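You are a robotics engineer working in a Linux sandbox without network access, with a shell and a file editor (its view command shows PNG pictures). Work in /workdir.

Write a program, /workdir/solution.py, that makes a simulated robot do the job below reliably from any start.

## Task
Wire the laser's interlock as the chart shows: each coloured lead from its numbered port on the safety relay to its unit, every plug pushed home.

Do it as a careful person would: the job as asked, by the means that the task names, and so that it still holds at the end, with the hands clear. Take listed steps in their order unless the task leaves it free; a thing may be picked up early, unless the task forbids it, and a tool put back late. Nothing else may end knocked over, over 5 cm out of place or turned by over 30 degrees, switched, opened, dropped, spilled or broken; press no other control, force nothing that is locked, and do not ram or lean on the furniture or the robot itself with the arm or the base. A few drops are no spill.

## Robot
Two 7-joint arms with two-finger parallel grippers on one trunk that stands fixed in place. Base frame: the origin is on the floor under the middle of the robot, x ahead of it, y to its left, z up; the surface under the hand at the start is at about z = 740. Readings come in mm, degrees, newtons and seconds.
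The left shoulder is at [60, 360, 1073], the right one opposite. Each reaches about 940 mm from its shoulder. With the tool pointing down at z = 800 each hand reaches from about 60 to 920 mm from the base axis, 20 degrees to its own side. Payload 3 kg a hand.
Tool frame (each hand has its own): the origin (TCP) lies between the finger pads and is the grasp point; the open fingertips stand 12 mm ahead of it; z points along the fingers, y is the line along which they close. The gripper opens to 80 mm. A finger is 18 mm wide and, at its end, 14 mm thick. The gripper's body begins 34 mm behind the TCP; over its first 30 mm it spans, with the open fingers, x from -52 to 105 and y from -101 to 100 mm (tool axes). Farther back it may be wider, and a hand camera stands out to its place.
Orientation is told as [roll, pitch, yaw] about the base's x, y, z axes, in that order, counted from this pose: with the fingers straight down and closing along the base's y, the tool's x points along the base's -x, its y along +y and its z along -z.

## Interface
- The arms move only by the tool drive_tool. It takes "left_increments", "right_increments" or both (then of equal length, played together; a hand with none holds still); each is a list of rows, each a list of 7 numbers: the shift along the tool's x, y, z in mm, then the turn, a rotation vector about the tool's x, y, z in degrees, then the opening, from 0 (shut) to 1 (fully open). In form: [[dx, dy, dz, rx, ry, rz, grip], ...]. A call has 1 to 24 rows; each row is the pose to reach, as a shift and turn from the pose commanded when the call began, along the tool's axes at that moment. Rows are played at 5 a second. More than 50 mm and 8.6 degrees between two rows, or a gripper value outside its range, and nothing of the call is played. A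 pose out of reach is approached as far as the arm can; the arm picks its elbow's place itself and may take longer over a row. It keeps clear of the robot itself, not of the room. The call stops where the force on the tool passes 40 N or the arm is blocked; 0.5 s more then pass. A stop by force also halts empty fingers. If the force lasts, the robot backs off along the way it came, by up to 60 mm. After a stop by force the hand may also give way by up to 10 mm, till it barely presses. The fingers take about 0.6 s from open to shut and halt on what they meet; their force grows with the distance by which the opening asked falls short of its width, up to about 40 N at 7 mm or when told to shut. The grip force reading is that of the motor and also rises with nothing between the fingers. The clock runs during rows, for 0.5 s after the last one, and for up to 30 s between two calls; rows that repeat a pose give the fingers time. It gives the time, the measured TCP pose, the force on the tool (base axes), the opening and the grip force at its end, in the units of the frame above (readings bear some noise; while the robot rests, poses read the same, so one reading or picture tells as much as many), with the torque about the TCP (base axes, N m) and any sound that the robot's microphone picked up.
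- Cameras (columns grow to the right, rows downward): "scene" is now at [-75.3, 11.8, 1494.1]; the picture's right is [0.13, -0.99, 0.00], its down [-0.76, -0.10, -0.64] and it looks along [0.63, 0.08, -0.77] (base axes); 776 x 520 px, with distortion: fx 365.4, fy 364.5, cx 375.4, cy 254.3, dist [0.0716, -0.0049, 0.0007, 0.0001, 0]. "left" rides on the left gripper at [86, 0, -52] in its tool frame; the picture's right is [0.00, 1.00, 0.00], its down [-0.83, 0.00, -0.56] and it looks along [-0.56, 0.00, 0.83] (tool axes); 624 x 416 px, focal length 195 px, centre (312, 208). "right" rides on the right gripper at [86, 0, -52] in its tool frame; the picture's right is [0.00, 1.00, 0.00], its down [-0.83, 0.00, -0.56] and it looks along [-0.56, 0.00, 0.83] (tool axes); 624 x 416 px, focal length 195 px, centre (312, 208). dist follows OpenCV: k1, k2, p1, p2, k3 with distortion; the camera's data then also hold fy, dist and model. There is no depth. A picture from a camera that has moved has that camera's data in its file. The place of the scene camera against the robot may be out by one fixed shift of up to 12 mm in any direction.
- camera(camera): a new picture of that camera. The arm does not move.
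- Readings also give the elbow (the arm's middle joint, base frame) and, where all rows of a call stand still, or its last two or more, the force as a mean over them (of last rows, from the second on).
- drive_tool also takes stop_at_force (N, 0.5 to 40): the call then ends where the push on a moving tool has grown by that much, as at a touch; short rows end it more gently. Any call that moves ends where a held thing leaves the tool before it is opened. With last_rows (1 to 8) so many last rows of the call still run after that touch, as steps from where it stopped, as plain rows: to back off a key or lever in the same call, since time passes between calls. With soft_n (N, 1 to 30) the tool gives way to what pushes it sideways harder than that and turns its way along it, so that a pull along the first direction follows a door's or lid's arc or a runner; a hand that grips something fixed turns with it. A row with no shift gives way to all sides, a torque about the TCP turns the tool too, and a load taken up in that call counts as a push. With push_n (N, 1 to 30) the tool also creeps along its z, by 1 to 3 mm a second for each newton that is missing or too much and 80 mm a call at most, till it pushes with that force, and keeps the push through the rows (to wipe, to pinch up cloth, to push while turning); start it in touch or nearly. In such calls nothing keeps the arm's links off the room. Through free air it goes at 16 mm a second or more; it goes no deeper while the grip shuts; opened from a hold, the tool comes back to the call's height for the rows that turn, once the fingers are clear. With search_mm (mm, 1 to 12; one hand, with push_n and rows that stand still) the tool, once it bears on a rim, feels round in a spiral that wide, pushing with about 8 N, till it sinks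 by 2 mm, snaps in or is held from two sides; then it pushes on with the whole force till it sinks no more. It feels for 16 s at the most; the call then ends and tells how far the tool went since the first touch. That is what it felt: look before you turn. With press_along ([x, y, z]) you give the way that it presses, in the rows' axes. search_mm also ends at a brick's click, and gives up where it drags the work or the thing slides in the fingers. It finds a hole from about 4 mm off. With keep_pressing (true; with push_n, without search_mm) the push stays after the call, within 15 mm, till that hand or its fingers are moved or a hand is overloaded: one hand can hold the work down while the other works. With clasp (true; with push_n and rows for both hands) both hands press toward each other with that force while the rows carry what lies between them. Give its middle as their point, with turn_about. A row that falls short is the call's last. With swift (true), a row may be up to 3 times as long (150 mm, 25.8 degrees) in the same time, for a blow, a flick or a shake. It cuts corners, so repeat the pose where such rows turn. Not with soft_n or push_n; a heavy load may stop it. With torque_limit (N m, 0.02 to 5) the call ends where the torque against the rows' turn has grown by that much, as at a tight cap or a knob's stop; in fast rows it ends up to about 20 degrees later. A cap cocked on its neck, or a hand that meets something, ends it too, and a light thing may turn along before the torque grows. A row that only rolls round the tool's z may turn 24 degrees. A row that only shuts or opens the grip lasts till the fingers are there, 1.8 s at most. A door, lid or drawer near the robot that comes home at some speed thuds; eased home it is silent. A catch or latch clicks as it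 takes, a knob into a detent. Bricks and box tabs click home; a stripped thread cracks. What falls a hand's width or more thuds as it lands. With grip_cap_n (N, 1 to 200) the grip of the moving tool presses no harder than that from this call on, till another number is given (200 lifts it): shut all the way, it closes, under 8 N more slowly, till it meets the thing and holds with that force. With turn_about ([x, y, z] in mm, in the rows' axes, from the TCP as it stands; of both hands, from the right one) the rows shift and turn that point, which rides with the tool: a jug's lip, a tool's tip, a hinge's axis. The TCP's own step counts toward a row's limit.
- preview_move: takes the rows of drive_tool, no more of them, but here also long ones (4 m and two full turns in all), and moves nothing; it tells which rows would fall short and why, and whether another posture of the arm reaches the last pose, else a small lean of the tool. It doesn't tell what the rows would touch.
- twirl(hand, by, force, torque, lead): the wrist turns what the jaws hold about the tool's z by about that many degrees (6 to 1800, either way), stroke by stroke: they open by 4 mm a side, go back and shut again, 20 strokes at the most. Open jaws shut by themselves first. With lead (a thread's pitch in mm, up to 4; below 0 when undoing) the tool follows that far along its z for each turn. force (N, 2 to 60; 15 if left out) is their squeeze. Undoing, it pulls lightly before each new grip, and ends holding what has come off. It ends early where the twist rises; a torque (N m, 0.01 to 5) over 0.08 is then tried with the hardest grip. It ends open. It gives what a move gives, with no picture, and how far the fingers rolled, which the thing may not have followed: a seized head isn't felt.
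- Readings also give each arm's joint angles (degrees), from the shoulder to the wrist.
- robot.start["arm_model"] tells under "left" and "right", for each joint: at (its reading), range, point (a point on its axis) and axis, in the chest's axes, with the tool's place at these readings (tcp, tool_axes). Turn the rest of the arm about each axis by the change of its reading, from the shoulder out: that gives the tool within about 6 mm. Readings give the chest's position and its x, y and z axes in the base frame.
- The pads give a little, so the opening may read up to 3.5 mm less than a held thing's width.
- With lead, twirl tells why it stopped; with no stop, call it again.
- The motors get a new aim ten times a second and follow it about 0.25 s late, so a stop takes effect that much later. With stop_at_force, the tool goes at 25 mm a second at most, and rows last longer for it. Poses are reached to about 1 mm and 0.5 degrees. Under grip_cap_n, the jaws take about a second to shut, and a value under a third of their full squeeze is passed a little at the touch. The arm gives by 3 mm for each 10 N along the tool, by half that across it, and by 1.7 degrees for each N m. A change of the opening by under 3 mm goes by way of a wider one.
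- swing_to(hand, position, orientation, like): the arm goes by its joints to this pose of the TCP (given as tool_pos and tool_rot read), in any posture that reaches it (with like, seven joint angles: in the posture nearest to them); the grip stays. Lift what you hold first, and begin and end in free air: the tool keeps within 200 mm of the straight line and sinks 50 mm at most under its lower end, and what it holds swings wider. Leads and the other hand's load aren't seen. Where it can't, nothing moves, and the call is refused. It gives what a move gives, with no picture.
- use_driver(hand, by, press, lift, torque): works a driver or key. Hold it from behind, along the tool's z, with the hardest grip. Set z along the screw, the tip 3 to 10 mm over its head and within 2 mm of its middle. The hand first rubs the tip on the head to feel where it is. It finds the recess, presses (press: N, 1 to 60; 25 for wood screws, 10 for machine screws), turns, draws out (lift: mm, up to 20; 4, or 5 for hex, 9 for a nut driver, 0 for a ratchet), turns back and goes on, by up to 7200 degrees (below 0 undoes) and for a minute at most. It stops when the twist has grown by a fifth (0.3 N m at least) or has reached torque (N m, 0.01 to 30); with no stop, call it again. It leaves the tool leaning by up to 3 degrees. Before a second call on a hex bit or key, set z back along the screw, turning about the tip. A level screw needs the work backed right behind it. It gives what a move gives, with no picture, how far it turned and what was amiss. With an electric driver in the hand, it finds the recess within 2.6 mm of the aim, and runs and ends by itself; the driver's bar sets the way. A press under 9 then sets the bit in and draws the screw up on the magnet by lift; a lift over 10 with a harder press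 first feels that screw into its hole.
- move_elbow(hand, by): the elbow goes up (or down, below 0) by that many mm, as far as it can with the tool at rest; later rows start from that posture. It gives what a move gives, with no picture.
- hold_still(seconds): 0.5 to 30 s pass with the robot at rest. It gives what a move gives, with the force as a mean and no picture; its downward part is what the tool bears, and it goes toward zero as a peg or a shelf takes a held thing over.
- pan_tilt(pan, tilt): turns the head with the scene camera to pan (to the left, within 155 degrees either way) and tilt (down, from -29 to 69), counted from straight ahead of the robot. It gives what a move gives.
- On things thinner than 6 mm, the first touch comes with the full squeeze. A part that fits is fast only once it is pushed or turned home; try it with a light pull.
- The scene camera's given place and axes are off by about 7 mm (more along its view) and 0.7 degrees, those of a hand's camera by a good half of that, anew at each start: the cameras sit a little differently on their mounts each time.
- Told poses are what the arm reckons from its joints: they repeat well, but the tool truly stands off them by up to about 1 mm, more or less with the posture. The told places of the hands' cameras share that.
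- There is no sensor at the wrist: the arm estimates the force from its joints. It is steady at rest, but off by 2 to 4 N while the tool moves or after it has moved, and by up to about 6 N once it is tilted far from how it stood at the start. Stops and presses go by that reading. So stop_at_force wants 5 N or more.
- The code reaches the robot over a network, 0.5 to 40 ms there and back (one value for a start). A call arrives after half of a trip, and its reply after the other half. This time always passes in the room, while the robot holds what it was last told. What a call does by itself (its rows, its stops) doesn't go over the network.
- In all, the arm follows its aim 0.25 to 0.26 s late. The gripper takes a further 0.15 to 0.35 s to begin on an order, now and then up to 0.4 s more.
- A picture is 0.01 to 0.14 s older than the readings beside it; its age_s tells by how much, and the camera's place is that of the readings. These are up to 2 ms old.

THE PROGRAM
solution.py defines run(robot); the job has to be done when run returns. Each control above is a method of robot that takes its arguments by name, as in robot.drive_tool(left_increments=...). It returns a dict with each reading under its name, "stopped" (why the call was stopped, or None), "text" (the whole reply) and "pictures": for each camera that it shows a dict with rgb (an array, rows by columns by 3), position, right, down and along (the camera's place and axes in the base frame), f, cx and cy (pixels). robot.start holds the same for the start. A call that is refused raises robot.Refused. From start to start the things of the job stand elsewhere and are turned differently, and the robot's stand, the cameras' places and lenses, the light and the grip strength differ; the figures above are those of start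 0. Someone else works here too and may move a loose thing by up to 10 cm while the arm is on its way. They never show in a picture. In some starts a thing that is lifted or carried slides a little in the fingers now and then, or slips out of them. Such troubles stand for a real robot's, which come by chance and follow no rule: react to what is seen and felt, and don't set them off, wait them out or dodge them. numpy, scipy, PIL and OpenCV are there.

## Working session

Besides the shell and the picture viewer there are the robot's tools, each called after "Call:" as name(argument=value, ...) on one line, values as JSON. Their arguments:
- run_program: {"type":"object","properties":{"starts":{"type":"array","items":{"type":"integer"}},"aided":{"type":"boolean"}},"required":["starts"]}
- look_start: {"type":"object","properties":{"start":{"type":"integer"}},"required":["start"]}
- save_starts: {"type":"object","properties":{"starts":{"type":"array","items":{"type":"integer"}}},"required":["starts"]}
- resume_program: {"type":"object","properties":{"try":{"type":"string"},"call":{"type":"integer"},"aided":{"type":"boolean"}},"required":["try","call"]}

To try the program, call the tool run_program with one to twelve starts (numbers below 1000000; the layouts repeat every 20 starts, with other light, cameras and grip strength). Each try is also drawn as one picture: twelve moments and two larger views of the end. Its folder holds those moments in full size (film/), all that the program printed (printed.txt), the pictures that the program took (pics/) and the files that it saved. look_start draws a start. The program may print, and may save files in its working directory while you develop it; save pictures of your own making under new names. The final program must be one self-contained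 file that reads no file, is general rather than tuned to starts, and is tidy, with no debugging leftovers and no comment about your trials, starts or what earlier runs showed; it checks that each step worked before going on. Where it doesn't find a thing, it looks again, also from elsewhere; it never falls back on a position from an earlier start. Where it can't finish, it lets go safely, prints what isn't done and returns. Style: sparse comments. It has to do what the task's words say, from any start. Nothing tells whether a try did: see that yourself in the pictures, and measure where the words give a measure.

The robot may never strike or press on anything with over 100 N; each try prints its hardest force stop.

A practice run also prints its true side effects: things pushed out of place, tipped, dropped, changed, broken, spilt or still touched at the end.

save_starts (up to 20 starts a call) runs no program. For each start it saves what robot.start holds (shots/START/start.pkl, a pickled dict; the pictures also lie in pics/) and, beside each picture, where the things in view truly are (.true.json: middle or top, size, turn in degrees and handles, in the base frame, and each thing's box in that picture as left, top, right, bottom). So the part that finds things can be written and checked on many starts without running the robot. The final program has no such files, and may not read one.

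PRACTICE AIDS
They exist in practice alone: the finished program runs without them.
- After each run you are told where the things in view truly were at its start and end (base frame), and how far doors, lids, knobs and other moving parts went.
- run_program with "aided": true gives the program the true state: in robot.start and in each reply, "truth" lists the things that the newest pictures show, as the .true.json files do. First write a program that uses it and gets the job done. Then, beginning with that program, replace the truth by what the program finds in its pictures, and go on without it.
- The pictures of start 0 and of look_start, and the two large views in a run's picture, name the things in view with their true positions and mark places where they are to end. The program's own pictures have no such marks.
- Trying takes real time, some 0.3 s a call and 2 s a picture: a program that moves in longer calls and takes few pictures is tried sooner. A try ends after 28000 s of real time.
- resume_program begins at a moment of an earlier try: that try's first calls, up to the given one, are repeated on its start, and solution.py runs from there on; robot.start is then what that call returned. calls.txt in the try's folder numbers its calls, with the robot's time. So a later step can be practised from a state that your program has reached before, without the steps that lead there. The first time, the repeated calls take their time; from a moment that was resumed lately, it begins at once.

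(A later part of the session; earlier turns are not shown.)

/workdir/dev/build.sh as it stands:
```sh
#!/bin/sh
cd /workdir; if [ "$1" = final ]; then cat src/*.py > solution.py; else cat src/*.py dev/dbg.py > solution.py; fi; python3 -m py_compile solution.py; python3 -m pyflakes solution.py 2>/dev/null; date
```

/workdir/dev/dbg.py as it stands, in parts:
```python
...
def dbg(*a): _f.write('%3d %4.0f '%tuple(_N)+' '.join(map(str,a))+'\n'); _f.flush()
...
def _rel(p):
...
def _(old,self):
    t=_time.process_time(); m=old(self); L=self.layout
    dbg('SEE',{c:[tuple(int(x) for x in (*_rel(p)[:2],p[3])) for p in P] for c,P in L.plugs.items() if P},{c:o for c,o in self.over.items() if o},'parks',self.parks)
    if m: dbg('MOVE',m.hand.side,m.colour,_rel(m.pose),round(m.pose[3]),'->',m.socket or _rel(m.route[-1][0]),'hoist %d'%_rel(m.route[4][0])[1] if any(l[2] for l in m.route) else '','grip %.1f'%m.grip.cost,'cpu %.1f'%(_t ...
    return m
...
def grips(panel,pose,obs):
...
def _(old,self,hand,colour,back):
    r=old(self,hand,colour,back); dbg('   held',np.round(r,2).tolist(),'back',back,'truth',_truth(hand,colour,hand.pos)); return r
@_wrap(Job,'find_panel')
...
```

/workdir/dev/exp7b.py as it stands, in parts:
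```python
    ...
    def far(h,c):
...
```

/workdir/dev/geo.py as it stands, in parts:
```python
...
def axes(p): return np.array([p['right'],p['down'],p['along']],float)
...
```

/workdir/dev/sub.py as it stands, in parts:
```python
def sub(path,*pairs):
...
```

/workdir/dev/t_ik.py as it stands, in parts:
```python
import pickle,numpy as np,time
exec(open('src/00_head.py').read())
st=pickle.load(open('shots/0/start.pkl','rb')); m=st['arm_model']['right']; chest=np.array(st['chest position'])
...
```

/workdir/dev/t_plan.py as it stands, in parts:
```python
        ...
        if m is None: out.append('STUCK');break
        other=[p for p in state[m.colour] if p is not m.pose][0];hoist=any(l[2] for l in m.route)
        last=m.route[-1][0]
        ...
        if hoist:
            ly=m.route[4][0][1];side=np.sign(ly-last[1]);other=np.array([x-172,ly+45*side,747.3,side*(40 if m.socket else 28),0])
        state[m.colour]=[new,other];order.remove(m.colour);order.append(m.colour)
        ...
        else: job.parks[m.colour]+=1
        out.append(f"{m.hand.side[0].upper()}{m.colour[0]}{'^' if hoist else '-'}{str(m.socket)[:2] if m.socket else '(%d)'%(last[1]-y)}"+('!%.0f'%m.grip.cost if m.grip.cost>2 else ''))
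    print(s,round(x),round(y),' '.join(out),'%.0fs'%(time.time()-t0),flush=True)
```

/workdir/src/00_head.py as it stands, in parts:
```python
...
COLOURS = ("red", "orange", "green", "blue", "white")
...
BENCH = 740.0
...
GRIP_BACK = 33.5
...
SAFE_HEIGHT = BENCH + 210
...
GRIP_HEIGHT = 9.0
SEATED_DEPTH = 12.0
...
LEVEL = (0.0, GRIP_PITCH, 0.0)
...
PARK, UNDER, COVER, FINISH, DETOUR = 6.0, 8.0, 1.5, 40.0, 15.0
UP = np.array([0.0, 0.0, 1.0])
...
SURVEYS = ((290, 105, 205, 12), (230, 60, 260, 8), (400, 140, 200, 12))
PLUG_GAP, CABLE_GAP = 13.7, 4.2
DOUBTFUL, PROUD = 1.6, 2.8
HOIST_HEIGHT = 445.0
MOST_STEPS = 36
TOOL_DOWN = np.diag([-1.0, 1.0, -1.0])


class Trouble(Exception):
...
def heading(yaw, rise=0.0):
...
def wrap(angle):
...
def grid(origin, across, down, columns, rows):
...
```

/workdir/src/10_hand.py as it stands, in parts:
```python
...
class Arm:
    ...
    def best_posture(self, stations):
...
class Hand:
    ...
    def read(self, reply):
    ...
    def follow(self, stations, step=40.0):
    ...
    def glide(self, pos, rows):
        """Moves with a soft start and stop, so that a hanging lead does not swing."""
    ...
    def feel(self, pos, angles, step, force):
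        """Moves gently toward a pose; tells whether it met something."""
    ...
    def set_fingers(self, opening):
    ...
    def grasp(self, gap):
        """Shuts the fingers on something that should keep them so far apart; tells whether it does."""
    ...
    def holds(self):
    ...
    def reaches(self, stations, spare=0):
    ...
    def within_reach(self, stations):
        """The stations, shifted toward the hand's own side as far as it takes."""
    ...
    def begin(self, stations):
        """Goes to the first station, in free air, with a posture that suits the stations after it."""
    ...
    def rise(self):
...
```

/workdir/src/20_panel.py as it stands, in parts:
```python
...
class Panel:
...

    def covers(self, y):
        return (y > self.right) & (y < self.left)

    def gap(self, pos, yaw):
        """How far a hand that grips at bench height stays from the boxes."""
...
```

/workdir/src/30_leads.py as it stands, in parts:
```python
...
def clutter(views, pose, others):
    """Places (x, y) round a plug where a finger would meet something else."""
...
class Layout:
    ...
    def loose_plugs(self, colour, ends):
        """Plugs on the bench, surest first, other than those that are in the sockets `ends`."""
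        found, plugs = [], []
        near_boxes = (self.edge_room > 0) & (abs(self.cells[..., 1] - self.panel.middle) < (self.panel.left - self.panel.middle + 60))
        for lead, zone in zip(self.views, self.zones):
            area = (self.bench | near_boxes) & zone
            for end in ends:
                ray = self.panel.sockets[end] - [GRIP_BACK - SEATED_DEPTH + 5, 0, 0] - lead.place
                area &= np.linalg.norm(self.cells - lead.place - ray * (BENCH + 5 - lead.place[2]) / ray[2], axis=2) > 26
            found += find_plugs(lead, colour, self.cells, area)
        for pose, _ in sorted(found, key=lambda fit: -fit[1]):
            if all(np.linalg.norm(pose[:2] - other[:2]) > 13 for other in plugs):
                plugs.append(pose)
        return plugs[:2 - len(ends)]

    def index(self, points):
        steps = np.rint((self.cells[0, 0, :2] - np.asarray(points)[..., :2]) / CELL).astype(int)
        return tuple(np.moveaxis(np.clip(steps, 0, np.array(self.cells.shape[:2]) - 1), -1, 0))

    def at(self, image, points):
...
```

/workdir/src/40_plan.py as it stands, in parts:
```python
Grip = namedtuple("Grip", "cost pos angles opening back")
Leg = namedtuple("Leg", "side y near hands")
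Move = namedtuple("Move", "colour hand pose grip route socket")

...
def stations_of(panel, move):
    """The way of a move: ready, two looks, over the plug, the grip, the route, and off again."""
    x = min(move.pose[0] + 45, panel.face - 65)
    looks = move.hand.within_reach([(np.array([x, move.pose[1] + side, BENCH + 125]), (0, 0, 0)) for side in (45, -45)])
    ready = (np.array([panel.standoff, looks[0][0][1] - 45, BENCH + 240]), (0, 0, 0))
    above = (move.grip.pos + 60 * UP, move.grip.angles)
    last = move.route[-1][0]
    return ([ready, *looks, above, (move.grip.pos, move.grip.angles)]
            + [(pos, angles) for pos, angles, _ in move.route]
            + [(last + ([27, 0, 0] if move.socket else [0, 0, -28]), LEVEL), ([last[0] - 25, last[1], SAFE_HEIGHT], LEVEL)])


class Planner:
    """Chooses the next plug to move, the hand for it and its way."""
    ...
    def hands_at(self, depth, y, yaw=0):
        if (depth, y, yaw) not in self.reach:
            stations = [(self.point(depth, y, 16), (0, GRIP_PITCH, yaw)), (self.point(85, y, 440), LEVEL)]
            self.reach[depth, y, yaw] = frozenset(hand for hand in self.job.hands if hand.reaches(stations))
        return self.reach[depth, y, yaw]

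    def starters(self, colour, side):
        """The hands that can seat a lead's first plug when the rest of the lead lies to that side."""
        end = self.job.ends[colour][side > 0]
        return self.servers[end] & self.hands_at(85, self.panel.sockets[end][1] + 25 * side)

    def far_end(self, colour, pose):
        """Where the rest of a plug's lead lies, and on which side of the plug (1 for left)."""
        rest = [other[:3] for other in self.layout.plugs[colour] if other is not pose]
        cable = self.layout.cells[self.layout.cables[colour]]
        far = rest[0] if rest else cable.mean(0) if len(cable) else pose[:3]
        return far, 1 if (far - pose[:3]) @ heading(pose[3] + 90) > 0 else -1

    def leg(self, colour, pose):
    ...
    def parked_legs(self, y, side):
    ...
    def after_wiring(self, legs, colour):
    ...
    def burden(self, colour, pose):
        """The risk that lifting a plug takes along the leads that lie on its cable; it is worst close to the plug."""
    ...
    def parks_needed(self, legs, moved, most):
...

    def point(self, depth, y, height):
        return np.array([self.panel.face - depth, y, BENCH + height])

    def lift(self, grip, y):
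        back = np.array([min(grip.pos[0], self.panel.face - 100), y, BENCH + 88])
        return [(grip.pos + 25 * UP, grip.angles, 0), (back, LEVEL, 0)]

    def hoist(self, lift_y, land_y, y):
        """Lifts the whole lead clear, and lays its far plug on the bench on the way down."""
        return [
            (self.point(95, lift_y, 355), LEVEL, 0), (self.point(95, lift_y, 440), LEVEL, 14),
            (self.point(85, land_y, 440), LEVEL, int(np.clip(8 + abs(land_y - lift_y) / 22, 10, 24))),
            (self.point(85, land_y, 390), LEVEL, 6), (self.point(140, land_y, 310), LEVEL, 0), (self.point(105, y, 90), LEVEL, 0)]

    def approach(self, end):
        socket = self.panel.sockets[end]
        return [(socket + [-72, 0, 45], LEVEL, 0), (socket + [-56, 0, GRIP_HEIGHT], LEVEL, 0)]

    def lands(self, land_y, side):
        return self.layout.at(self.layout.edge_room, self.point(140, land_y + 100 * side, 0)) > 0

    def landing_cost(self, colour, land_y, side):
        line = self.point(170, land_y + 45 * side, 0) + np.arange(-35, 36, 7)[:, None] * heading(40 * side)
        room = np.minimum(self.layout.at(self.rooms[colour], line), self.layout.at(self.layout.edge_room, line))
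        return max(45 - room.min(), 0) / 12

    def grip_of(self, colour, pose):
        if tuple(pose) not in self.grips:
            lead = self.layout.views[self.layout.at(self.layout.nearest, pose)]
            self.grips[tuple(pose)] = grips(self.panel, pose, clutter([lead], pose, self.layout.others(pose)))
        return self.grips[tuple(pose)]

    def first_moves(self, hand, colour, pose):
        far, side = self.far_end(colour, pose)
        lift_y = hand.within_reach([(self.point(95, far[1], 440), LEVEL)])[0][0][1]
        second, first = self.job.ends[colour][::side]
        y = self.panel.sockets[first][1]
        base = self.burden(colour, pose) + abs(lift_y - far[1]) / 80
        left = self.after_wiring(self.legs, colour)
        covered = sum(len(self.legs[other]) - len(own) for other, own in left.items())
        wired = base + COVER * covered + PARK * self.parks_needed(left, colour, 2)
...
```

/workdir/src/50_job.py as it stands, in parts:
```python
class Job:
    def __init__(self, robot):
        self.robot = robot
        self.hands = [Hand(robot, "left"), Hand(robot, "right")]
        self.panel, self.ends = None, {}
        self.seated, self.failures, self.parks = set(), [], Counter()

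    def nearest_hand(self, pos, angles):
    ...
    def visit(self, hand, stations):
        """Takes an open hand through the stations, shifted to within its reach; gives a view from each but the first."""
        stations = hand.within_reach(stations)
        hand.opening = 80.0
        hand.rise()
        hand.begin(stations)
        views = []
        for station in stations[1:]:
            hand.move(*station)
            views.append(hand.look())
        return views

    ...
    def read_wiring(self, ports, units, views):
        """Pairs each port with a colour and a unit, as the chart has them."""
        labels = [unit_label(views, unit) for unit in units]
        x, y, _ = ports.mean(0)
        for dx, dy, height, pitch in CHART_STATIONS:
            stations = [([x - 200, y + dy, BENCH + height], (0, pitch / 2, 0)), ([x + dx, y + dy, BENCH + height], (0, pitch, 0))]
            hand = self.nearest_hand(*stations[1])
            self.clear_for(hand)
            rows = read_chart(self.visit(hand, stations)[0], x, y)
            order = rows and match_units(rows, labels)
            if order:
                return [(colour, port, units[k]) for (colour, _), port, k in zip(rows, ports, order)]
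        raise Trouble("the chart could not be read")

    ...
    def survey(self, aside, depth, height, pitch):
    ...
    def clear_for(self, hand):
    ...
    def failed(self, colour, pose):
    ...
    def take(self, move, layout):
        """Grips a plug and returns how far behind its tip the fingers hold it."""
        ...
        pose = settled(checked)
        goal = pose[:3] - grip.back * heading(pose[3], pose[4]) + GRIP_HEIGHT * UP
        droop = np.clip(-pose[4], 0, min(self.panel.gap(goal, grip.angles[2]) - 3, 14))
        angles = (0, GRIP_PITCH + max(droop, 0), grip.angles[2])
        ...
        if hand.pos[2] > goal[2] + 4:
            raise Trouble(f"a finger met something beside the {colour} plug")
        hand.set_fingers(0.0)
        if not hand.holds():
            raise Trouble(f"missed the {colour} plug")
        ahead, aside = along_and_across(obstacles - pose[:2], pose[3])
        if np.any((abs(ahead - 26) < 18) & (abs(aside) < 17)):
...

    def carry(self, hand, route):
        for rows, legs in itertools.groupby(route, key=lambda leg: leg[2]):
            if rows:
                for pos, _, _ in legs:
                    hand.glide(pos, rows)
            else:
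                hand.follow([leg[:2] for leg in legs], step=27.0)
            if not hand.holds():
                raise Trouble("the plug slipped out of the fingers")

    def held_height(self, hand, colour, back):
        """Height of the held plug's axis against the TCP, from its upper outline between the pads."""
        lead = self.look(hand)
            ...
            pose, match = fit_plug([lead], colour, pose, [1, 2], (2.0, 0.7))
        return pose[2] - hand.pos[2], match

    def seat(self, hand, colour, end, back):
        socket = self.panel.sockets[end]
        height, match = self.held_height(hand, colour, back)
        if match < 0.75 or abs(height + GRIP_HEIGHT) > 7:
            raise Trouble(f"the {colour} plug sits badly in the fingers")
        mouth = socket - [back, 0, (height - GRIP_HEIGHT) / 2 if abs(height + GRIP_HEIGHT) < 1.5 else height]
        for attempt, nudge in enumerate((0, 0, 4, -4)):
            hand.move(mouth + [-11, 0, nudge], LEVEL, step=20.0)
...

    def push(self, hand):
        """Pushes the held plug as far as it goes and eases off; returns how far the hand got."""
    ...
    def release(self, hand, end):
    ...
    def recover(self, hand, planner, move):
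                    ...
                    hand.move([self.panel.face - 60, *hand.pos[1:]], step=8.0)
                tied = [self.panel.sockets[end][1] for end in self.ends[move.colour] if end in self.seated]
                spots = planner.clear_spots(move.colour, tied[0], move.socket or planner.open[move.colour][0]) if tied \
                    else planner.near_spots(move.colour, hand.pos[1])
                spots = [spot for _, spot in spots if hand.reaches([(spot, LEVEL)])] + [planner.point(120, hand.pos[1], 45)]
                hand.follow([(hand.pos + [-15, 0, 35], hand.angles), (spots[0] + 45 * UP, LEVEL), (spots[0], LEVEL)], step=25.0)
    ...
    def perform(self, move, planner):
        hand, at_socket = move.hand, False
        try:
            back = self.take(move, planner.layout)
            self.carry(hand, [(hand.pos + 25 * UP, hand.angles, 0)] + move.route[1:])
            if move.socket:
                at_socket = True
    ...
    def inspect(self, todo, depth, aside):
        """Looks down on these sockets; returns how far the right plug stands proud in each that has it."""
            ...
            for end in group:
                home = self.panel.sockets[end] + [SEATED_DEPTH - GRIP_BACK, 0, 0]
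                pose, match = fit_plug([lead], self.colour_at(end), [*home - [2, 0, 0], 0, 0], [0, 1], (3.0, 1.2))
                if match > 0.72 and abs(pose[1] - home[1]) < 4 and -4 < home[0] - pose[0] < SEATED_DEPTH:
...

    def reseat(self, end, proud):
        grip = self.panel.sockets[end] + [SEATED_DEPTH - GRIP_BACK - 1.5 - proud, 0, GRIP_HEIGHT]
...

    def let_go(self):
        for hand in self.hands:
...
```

```bash
cd /workdir; python3 - <<'E'
exec(open('dev/sub.py').read())
s=open('src/40_plan.py').read()
head=s[:s.index("    def point(self, depth")]
tail='''    def point(self, depth, y, height):
        return np.array([self.panel.face - depth, y, BENCH + height])

    def lift(self, grip, y):
        back = np.array([min(grip.pos[0], self.panel.face - 100), y, BENCH + 88])
        return [Stage(grip.pos + 25 * UP, grip.angles), Stage(back)]

    def hoist(self, lift_y, depth, land_y, y):
        """Lifts the whole lead clear and lays its far plug down, briskly, as a plug that lingers on its pin starts to whirl."""
        return [Stage(self.point(95, lift_y, HOIST_HEIGHT - 100)),
                Stage(self.point(95, lift_y, HOIST_HEIGHT), rows=12),
                Stage(self.point(depth, land_y, HOIST_HEIGHT), rows=int(np.clip(8 + abs(land_y - lift_y) / 22, 10, 24))),
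                Stage(self.point(depth + 55, land_y, HOIST_HEIGHT - 135), step=49.5),
                Stage(self.point(90, y, 90), step=30.0)]

    def approach(self, end):
        socket = self.panel.sockets[end]
        return [Stage(socket + [-72, 0, 45]), Stage(socket + [-56, 0, GRIP_HEIGHT])]

    def lands(self, land_y, side):
        return self.layout.at(self.layout.edge_room, self.point(140, land_y + 100 * side, 0)) > 0

    def landing_cost(self, colour, depth, land_y, side):
        line = self.point(depth + 83, land_y + 28 * side, 0) + np.arange(-35, 36, 7)[:, None] * heading(30 * side)
        room = np.minimum(self.layout.at(self.rooms[colour], line), self.layout.at(self.layout.edge_room, line))
        return max(45 - room.min(), 0) / 12 + (depth - LANDINGS[0]) / 35

    def grip_of(self, colour, pose):
        if tuple(pose) not in self.grips:
            lead = self.layout.views[self.layout.at(self.layout.nearest, pose)]
            self.grips[tuple(pose)] = grips(self.panel, pose, clutter([lead], pose, self.layout.others(pose)))
        return self.grips[tuple(pose)]

    def first_moves(self, hand, colour, pose, far, side):
        """Ways to seat a lead's first plug, as (cost, y to lift toward, route, socket)."""
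        second, first = self.job.ends[colour][::side]
        y = self.panel.sockets[first][1]
        left = self.after_wiring(self.legs, colour)
        covered = sum(len(self.legs[other]) - len(own) for other, own in left.items())
        wired = self.burden(colour, pose) + COVER * covered + PARK * self.parks_needed(left, colour, 2)
        for other in self.layout.plugs[colour] if len(self.open[colour]) == 2 else ():
            in_place = 70 < side * (other[1] - y) < 220 and 70 < self.panel.face - other[0] < 200 and abs(other[3]) < 50
            if other is not pose and in_place and abs(pose[1] - y) < 130 and self.leg(colour, other).hands & self.servers[second] \\
                    and any(grip.cost < 1 for grip in self.grip_of(colour, other)):
                yield wired, (pose[1] + y) / 2, self.approach(first), first
        lift_y = hand.within_reach([(self.point(95, far[1], HOIST_HEIGHT), LEVEL)])[0][0][1]
        for (offset, awkward), depth in itertools.product(LANDING_OFFSETS.items(), LANDINGS):
            land_y = y + side * offset
            stuck = not self.hands_at(depth + 83, land_y + 28 * side, 30 * side) & self.servers[second]
            cost = wired + 1 + awkward + abs(lift_y - far[1]) / 80 + self.landing_cost(colour, depth, land_y, side) + PARK * stuck
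            yield cost, pose[1], self.hoist(lift_y, depth, land_y, y) + self.approach(first), first

    def parking_moves(self, hand, colour, pose, far, side):
        """Ways to lay a whole lead aside."""
        lift_y = hand.within_reach([(self.point(95, far[1], HOIST_HEIGHT), LEVEL)])[0][0][1]
        base = self.burden(colour, pose) + 1 + abs(lift_y - far[1]) / 80 + PARK * (self.parks + self.job.parks[colour] / 2)
        apart = self.layout.room(other for other in COLOURS if other != colour and self.open[other])
        for y in round(self.panel.middle) + np.arange(-760, 761, 20):
            land_y = y + 100 * side
            room = self.layout.at(apart, grid(self.point(70, y - 15 * side, 0), [0, 10 * side, 0], [-10, 0, 0], 20, 15)).min()
            if room < 15 or abs(y - pose[1]) < 30 or hand not in self.hands_at(105, y) or not self.lands(land_y, side):
                continue
            helps = self.parks_needed({**self.legs, colour: self.parked_legs(y, side)}, colour, self.parks - 1) < self.parks
            cost = base + (0 if helps else 3.5 * PARK) + max(55 - room, 0) / 20 + abs(y - pose[1]) / 400
            for depth, down in itertools.product(LANDINGS, (95, 165)):
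                room = self.spot_room(colour, down, y)
                if room > 12:
                    yield (cost + max(30 - room, 0) / 6 + 3 * (down > 100) + self.landing_cost(colour, depth, land_y, side), pose[1],
                           self.hoist(lift_y, depth, land_y, y) + [Stage(self.point(down, y, 45))], None)

    def spot_room(self, colour, depth, y):
        area = grid(self.point(depth - 35, y + 10, 0), [0, -10, 0], [-10, 0, 0], 3, 7)
        return min(self.layout.at(self.rooms[colour], area).min(), self.layout.at(self.layout.edge_room, area).min() - 20)

    def clear_spots(self, colour):
        """Places, best first, to lay down the loose plug of a lead whose other plug is seated."""
        anchor, goal = (self.panel.sockets[end][1] for end in sorted(self.job.ends[colour], key=self.open[colour].count))
        spots = []
        for depth, y in itertools.product(range(105, 200, 15), anchor + np.arange(-220, 221, 20)):
            room = self.spot_room(colour, depth, y)
            if 110 < np.hypot(depth - 25, y - anchor) < 250 and room > 0:
                stuck = not self.hands_at(depth, y) & self.servers[self.open[colour][0]]
                spots.append((max(30 - room, 0) / 6 + abs(y - goal) / 200 + 2 * PARK * stuck, depth, y))
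        return [(cost, self.point(depth, y, 45)) for cost, depth, y in sorted(spots)]

    def near_spots(self, colour, y):
        spots = [(max(30 - self.spot_room(colour, depth, y + aside), 0) / 6 + (depth + abs(aside)) / 40, depth, y + aside)
                 for depth, aside in itertools.product((105, 125, 145), range(-40, 41, 20))]
        return [(cost, self.point(depth, y, 45)) for cost, depth, y in sorted(spots)]

    def second_moves(self, colour, pose):
        end = self.open[colour][0]
        yield -FINISH, 0.7 * pose[1] + 0.3 * self.panel.sockets[end][1], self.approach(end), end
        for cost, spot in self.clear_spots(colour)[:40]:
            yield PARK * (2 + self.job.parks[colour]) - FINISH + cost, spot[1], [Stage(spot)], None

    def by_loose_plug(self, hand, colour):
        for pose in self.layout.plugs[colour]:
            by_yaw = {grip.angles[2]: grip for grip in self.grip_of(colour, pose)[::-1] if hand.reaches([(grip.pos, grip.angles)])}
            if not by_yaw:
                continue
            lie = (hand, colour, pose, *self.far_end(colour, pose))
            ways = self.second_moves(colour, pose) if len(self.open[colour]) == 1 else [*self.first_moves(*lie), *self.parking_moves(*lie)]
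            for (cost, y, route, end), grip in itertools.product(ways, sorted(by_yaw.values(), key=lambda grip: grip.cost)[:3]):
                cost += grip.cost + 5 * self.job.failed(colour, pose) ** 2
                yield cost, Move(colour, hand, pose, grip, self.lift(grip, y) + route, end, None)

    def by_seated_plug(self, hand, colour):
        """Ways to draw a lead's one seated plug and lay the lead anew."""
        side = 1 if self.job.ends[colour][0] in self.open[colour] else -1
        source = self.job.ends[colour][side > 0]
        pose, grip = np.r_[self.panel.home(source), 0, 0], Grip(0.0, self.panel.grip(source), LEVEL, 23.0, 1.5)
        lie = (hand, colour, pose, self.far_end(colour, None)[0], side)
        for cost, y, route, end in [*self.first_moves(*lie), *self.parking_moves(*lie)] if hand in self.servers[source] else ():
            yield cost - FINISH + 2 * DETOUR, Move(colour, hand, pose, grip, self.lift(grip, y) + route, end, source)

    def by_cable(self, hand, colour):
        """Ways to pinch a loose lead's cable, lift it and lay it out with its plugs toward the boxes."""
        spots = [(self.layout.at(np.minimum(self.rooms[colour], self.layout.edge_room),
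                                 grid(self.point(80, y + 80, 0), [0, -10, 0], [-10, 0, 0], 17, 14)).min(), y)
                 for y in round(self.panel.middle) + np.arange(-600, 601, 40) if hand in self.hands_at(105, y)]
        for pose, rank in self.layout.pinches(colour, self.rooms[colour]):
            grip = Grip(0.0, pose[:3] + 10 * UP, (0, 0, pose[3]), 26.0, 0.0)
            across = (0, 0, np.copysign(90, pose[3]))
            for room, y in spots if self.panel.gap(grip.pos, pose[3]) > 30 else ():
                route = [Stage(grip.pos + 25 * UP, grip.angles), Stage(np.array([*pose[:2], BENCH + HOIST_HEIGHT]), across),
                         Stage(self.point(105, y, HOIST_HEIGHT), across, rows=24), Stage(self.point(125, y, 230), across, 45.0),
                         Stage(self.point(235, y, 45), across, 45.0)]
                cost = 4 * DETOUR + rank + max(50 - room, 0) / 5 + abs(y - pose[1]) / 300 + self.burden(colour, pose)
                yield cost + 5 * self.job.failed(colour, pose), Move(colour, hand, pose, grip, route, None, CABLE)

    def options(self):
        for colour, hand in itertools.product(self.rooms, self.job.hands):
            yield from self.by_loose_plug(hand, colour)
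            detours = self.job.detours[colour]
            if detours < 3:
                others = self.by_seated_plug if len(self.open[colour]) == 1 else self.by_cable
                yield from ((cost + DETOUR * detours, move) for cost, move in others(hand, colour))

    def best(self):
        best, tried = (np.inf, None), Counter()
        for cost, move in sorted(self.options(), key=lambda option: option[0]):
            if cost + 1.0 > best[0] or tried.total() > (20 if best[1] else 200):
                break
            kind = (move.hand, *move.pose, move.socket)
            if tried[kind] < 12 and move.hand.reaches(stage[:2] for stage in move.route[::-1]) \\
                    and move.hand.reaches(stations_of(self.panel, move)):
                tried[kind] += 1
                total = cost + move.hand.arm.best_posture(stations_of(self.panel, move))[0] / 3
                best = (total, move) if total < best[0] else best
        return best[1]
'''
open('src/40_plan.py','w').write(head+tail)
sub('src/40_plan.py',
('''Move = namedtuple("Move", "colour hand pose grip route socket")''','''Stage = namedtuple("Stage", "pos angles step rows", defaults=(LEVEL, 27.0, 0))
Move = namedtuple("Move", "colour hand pose grip route socket source")'''),
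('''    last = move.route[-1][0]
    return ([ready, *looks, above, (move.grip.pos, move.grip.angles)]
            + [(pos, angles) for pos, angles, _ in move.route]
            + [(last + ([27, 0, 0] if move.socket else [0, 0, -28]), LEVEL), ([last[0] - 25, last[1], SAFE_HEIGHT], LEVEL)])''',
'''    last, angles = move.route[-1][:2]
    return [ready, *([] if move.source else looks), above, (move.grip.pos, move.grip.angles), *(stage[:2] for stage in move.route),
            (last + ([27, 0, 0] if move.socket else [0, 0, -28]), angles), ([last[0] - 25, last[1], SAFE_HEIGHT], angles)]'''),
('''(self.point(85, y, 440), LEVEL)]''','''(self.point(85, y, HOIST_HEIGHT), LEVEL)]'''),
('''self.panel.sockets[end][1] + 25 * side)''','''self.panel.sockets[end][1] + 40 * side)'''),
('''        rest = [other[:3] for other in self.layout.plugs[colour] if other is not pose]
''','''        rest = [other[:3] for other in self.layout.plugs[colour] if other is not pose]
'''))
sub('src/40_plan.py',('''self.far_end(colour, None)[0], side)''','''self.far_end(colour, pose)[0], side)'''))
sub('src/00_head.py',('''HOIST_HEIGHT = 445.0
''','''HOIST_HEIGHT = 445.0
LANDINGS = (50, 85)
LANDING_OFFSETS = {100: 0.0, 80: 0.4, 120: 0.4, 140: 0.8, 60: 1.5, 40: 5.0, 20: 12.0}
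CABLE = "cable"
'''))
sub('src/20_panel.py',('''    def covers(self, y):''','''    def home(self, end):
        """Where the middle of a seated plug's body is."""
        return self.sockets[end] - [GRIP_BACK - SEATED_DEPTH, 0, 0]

    def grip(self, end):
        return self.home(end) + [-1.5, 0, GRIP_HEIGHT]

    def covers(self, y):'''))
sub('src/30_leads.py',
('''                ray = self.panel.sockets[end] - [GRIP_BACK - SEATED_DEPTH + 5, 0, 0] - lead.place
''','''                ray = self.panel.home(end) - [5, 0, 0] - lead.place
'''),
('''    def index(self, points):''','''    def pinches(self, colour, room):
        """The few best places where a cable runs straight and free, as (pose, cost)."""
        cable, found = self.cells[self.cables[colour]], []
        for point in cable[::30]:
            near = cable[np.linalg.norm(cable - point, axis=1) < 14]
            middle = near.mean(0)
            (width, length), axes = np.linalg.eigh((near - middle)[:, :2].T @ (near - middle)[:, :2] / len(near))
            free = min(self.at(room, middle), self.at(self.edge_room, middle) + 10)
            if width < 4.5 and length > 45 and free > 22:
                yaw = wrap(2 * np.degrees(np.arctan2(axes[1, 1], axes[0, 1]))) / 2
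                from_plugs = min([np.linalg.norm(pose[:3] - middle) for pose in self.plugs[colour]] + [140])
                found.append((np.r_[middle, yaw, 0], max(35 - free, 0) / 2 + (140 - from_plugs) / 20))
        return sorted(found, key=lambda pinch: pinch[1])[:8]

    def index(self, points):'''))
sub('src/50_job.py',
('''        self.seated, self.failures, self.parks = set(), [], Counter()
''','''        self.seated, self.pushed_again, self.failures = set(), set(), []
        self.parks, self.detours = Counter(), Counter()
'''),
('''        self.clear_for(hand)
        hand.begin(stations)
        views = []
        for station in stations[1:3]:''','''        hand.begin(stations)
        views = []
        for station in stations[1:3]:'''),
('''        hand.set_fingers(0.0)
        if not hand.holds():
            raise Trouble(f"missed the {colour} plug")
''','''        if not hand.grasp(PLUG_GAP):
            raise Trouble(f"missed the {colour} plug")
'''),
('''    def carry(self, hand, route):
        for rows, legs in itertools.groupby(route, key=lambda leg: leg[2]):
            if rows:
                for pos, _, _ in legs:
                    hand.glide(pos, rows)
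            else:
                hand.follow([leg[:2] for leg in legs], step=27.0)
            if not hand.holds():
                raise Trouble("the plug slipped out of the fingers")
''','''    def take_cable(self, move):
        hand, grip = move.hand, move.grip
        hand.opening = grip.opening
        hand.begin(stations_of(self.panel, move))
        hand.follow([(grip.pos + 60 * UP, grip.angles), (grip.pos + 20 * UP, grip.angles, 20.0)])
        if hand.feel(grip.pos, grip.angles, 3.0, 6) and hand.pos[2] > grip.pos[2] + 2:
            raise Trouble(f"a finger met something beside the {move.colour} cable")
        if not hand.grasp(CABLE_GAP):
            raise Trouble(f"missed the {move.colour} cable")

    def take_seated(self, hand, end, grip, way_on=()):
        stations = [([self.panel.standoff, grip[1], BENCH + 240], LEVEL), (grip + [-20, 0, 100], LEVEL), (grip + 25 * UP, LEVEL)]
        hand.opening = 23.0
        hand.rise()
        hand.begin([*stations, (grip, LEVEL), *way_on])
        hand.follow(stations[1:], step=25.0)
        if hand.feel(grip, LEVEL, 3.5, 8):
            raise Trouble(f"no room for the fingers at the {end}")
        if not hand.grasp(PLUG_GAP):
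            raise Trouble(f"missed the plug at the {end}")

    def pick_up(self, move, layout):
        """Takes hold of the lead as the move has it; returns how far behind its tip a plug is held."""
        self.clear_for(move.hand)
        if not move.source:
            return self.take(move, layout)
        self.detours[move.colour] += 1
        if move.source == CABLE:
            return self.take_cable(move)
        self.take_seated(move.hand, move.source, move.grip.pos, [stage[:2] for stage in move.route])
        self.seated.discard(move.source)
        move.hand.move(move.hand.pos - [35, 0, 0], step=5.0)
        return GRIP_BACK + move.grip.back

    def carry(self, hand, route):
        for rows, stages in itertools.groupby(route, key=lambda stage: stage.rows):
            if rows:
                for stage in stages:
                    hand.glide(stage.pos, rows)
            else:
                hand.follow(list(stages))
            if not hand.holds():
                raise Trouble("the lead slipped out of the fingers")
'''),
('''        """Height of the held plug's axis against the TCP, from its upper outline between the pads."""''',
'''        """How much higher than usual the held plug sits, from its upper outline between the pads; 0 if unclear."""'''),
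('''        return pose[2] - hand.pos[2], match
''','''        return pose[2] - hand.pos[2] + GRIP_HEIGHT + 0.5 if match > 0.88 else 0.0
'''),
('''        height, match = self.held_height(hand, colour, back)
        if match < 0.75 or abs(height + GRIP_HEIGHT) > 7:
            raise Trouble(f"the {colour} plug sits badly in the fingers")
        mouth = socket - [back, 0, (height - GRIP_HEIGHT) / 2 if abs(height + GRIP_HEIGHT) < 1.5 else height]
''','''        height = self.held_height(hand, colour, back)
        if abs(height) > 7:
            raise Trouble(f"the {colour} plug sits badly in the fingers")
        mouth = socket + [-back, 0, GRIP_HEIGHT - 0.7 * height]
'''),
('''        hand.set_fingers(0.0)
        if not hand.holds():
            raise Trouble("the plug fell out of its socket")
''','''        if not hand.grasp(PLUG_GAP):
            raise Trouble("the plug fell out of its socket")
'''),
('''                tied = [self.panel.sockets[end][1] for end in self.ends[move.colour] if end in self.seated]
                spots = planner.clear_spots(move.colour, tied[0], move.socket or planner.open[move.colour][0]) if tied \\
                    else planner.near_spots(move.colour, hand.pos[1])
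''','''                tied = self.seated & set(self.ends[move.colour])
                spots = planner.clear_spots(move.colour) if tied else planner.near_spots(move.colour, hand.pos[1])
'''),
('''        hand, at_socket = move.hand, False
        try:
            back = self.take(move, planner.layout)
            self.carry(hand, [(hand.pos + 25 * UP, hand.angles, 0)] + move.route[1:])
''','''        hand, at_socket = move.hand, move.source in self.panel.sockets
        self.pushed_again.clear()
        try:
            back = self.pick_up(move, planner.layout)
            self.carry(hand, [Stage(hand.pos + 25 * UP, hand.angles)] + move.route[1:])
'''),
('''                home = self.panel.sockets[end] + [SEATED_DEPTH - GRIP_BACK, 0, 0]
''','''                home = self.panel.home(end)
'''))
s=open('src/50_job.py').read()
a=s.index("    def reseat(self"); b=s.index("    def let_go(self")
s=s[:a]+'''    def push_again(self, end, proud):
        grip = self.panel.grip(end) - [proud, 0, 0]
        hand = self.nearest_hand(grip, LEVEL)
        self.clear_for(hand)
        self.pushed_again.add(end)
        self.take_seated(hand, end, grip)
        self.push(hand)
        self.release(hand, end)

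    def verify(self, colours):
        """Brings the record of seated plugs into line with the pictures, and pushes again any that may stand proud."""
        ends = [end for colour in colours for end in self.ends[colour]]
        proud = self.inspect(ends, 20, 0)
        proud.update(self.inspect([end for end in ends if end in self.seated and end not in proud], 40, 25))
        self.seated = (self.seated - set(ends)) | {end for end in proud if proud[end] <= PROUD}
        slack = [end for end in proud if proud[end] > (PROUD if end in self.pushed_again else DOUBTFUL)]
        for end in slack:
            self.push_again(end, proud[end])
        return len(proud) == len(ends) and not slack

    def advance(self):
        """Makes one move, but looks from elsewhere first if only a detour is in sight; tells whether it found one."""
        for look, station in enumerate(SURVEYS + SURVEYS[:1]):
            planner = Planner(self, self.survey(*station))
            move = planner.best()
            if move and (not move.source or look == len(SURVEYS)):
                self.perform(move, planner)
                return True
        return False

'''+s[b:]
open('src/50_job.py','w').write(s)
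sub('dev/dbg.py',
("'hoist %d'%_rel(m.route[4][0])[1] if any(l[2] for l in m.route) else ''","'hoist %d at %d'%(_rel(m.route[4][0])[1],-_rel(m.route[4][0])[0]) if any(l.rows for l in m.route) else '',m.source or ''"),
("np.round(r,2).tolist()","round(r,1)"))
sub('dev/t_plan.py',("hoist=any(l[2] for l in m.route)","hoist=any(l.rows for l in m.route)"),
("other=np.array([x-172,ly+45*side,747.3,side*(40 if m.socket else 28),0])","other=np.array([m.route[4][0][0]-83,ly+25*side,747.3,side*(35 if m.socket else 28),0])"),
("        other=[p for p in state","        if m.source: out.append('DETOUR '+m.colour+str(m.source));break\n        other=[p for p in state"),
("""{'^' if hoist else '-'}""","""{'^%d/%d>'%(x-m.route[4][0][0],abs(ly-last[1])) if hoist else '-'}"""))
E
time python3 dev/t_plan.py
```

```text
0 645 145 Rb^50/100>(-507) Lg^50/100>1 Lg-DO Lo^85/140>3 Lo-BE Lr-ST Rr-2 Lw^50/100>KE Lw-4!24 Rb^85/140>5 Lb-SH 7s
1 745 145 Lg^50/100>(433) Lr^50/100>ST Lr-2 Rb^50/100>SH Rb-5 Lg^50/100>DO Lg-1 Lo^85/100>3 Lo-BE Rw^85/60>4!3 Lw-KE 4s
2 595 145 Lr-2 Lr-ST Rg^50/100>(-527) Rb^50/100>SH Rb-5 Rg^50/100>DO Rg-1 Rw^50/100>4 Lw-KE!23 Lo^85/100>3 Lo-BE 8s
3 695 95 Lr^50/100>(513) Rw^50/100>4 Lw-KE Rg^50/100>(-387) Lr^50/120>2 Lr-ST!3 Rb^50/140>SH Rb-5 Rg^85/60>DO Rg-1 Lo^50/100>BE Ro-3!18 6s
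4 745 -5 Rg^50/100>(-667) Rb^50/100>5 Rb-SH Lr-ST Lr-2 Rg^50/100>DO Rg-1 Rw^50/100>4 Rw-KE!23 Lo^85/100>3 Ro-BE!3 4s
5 695 -5 Lo^50/100>(193) Lg^50/100>(413) Lr^50/120>ST Lr-2 Rb^50/100>SH Rb-5 Lg^50/100>DO Rg-1 Rw^50/100>4 Rw-KE!23 Lo^85/100>3 Ro-BE!3 5s
6 695 45 Lg^50/100>(353) Lb^50/100>5 Rb-SH Lg^50/100>DO Rg-1 Lo^85/100>3 Ro-BE!3 Lr^50/100>ST Lr-2 Rw^50/100>4 Rw-KE!23 4s
7 795 145 Lo^50/100>(253) Lr-ST Lr-2 Rg^50/100>(-427) Lw^50/100>KE Lw-4!24 Rb^50/100>SH Rb-5 Rg^85/60>DO Lg-1 Lo^85/100>3 Ro-BE!3 4s
8 695 45 Lr-ST Lr-2 Lb^50/100>(133) Rg^50/100>1 Lg-DO Rb^50/100>5 Rb-SH Lo^85/100>3 Ro-BE!3 Rw^50/100>4 Rw-KE!23 4s
9 745 -5 Rg^50/100>(-447) Rw^50/100>KE Lw-4!15 Rb^50/100>SH Rb-5 Rg^85/100>1 Lg-DO Lo^85/100>3 Ro-BE!3 Lr^50/100>ST!17 Lr-2!21 6s
10 695 95 Lg^50/100>(433) Lr^50/100>ST Lr-2 Rb^50/100>SH Rb-5 Lg^50/100>DO Rg-1 Rw^50/100>4 Lw-KE!23 Lo^85/100>3 Lo-BE 4s
11 695 45 Lr-ST Lr-2 Rw^85/100>KE Lw-4 Lo^50/100>(453) Rb^50/100>(-387) Rb-SH Rb-5 Rg-1!4 Lg-DO Lo^85/100>3 Ro-BE!3 5s
12 645 145 Rg^50/100>(-527) Lb^50/100>5 Lb-SH Lr-ST Rr-2 Rg^50/100>DO Rg-1 Lw^50/100>KE Lw-4!24 Lo^85/100>3 Lo-BE 7s
13 645 95 Lb^50/100>(353) Lg^50/100>1 Lg-DO Lb^50/100>5 Lb-SH Lo^85/100>3 Lo-BE Lr^50/100>ST Lr-2 Rw^50/100>4 Lw-KE!23 5s
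14 645 145 Rg^50/100>(-427) Lr^50/120>ST Lr-2 Rb^50/60>SH Rb-5!2 Lw^50/140>KE Lw-4 Rg^85/100>1 Lg-DO Lo^85/100>3 Lo-BE 6s
15 695 145 Rg^50/100>(-427) Lr^50/100>ST Lr-2 Lw^50/100>KE Lw-4!24 Rb^50/100>SH Rb-5 Rg^85/100>1 Lg-DO Lo^85/100>3 Lo-BE 5s
16 795 95 Rw^50/100>(-267) Lr-ST Lr-2 Rb^50/120>SH Rb-5 Lg-DO Lg-1 Lo^85/100>3 Ro-BE Rw^85/40>4 Lw-KE 4s
17 645 195 Rg^50/100>(-647) Lr^50/100>ST Lr-2 Lw^50/100>KE Lw-4!24 Lb^50/100>SH Rb-5 Rg^85/60>DO Lg-1 Lo^85/100>3 Lo-BE 6s
18 695 95 Lo^50/100>(193) Lg^50/100>(413) Lr^50/120>ST Lr-2 Rb^50/100>SH Rb-5 Lg^50/100>DO Rg-1 Lo^85/100>3 Lo-BE Rw^50/100>4 Lw-KE!23 5s
19 645 145 Rg^50/100>(-527) Lr^50/100>2 Lr-ST Lb^50/100>SH Rb-5 Rg^50/100>DO Rg-1 Lo^85/100>3 Lo-BE Lw^50/100>4 Lw-KE!23 7s
real	1m47.336s
user	1m46.907s
sys	0m0.396s
```

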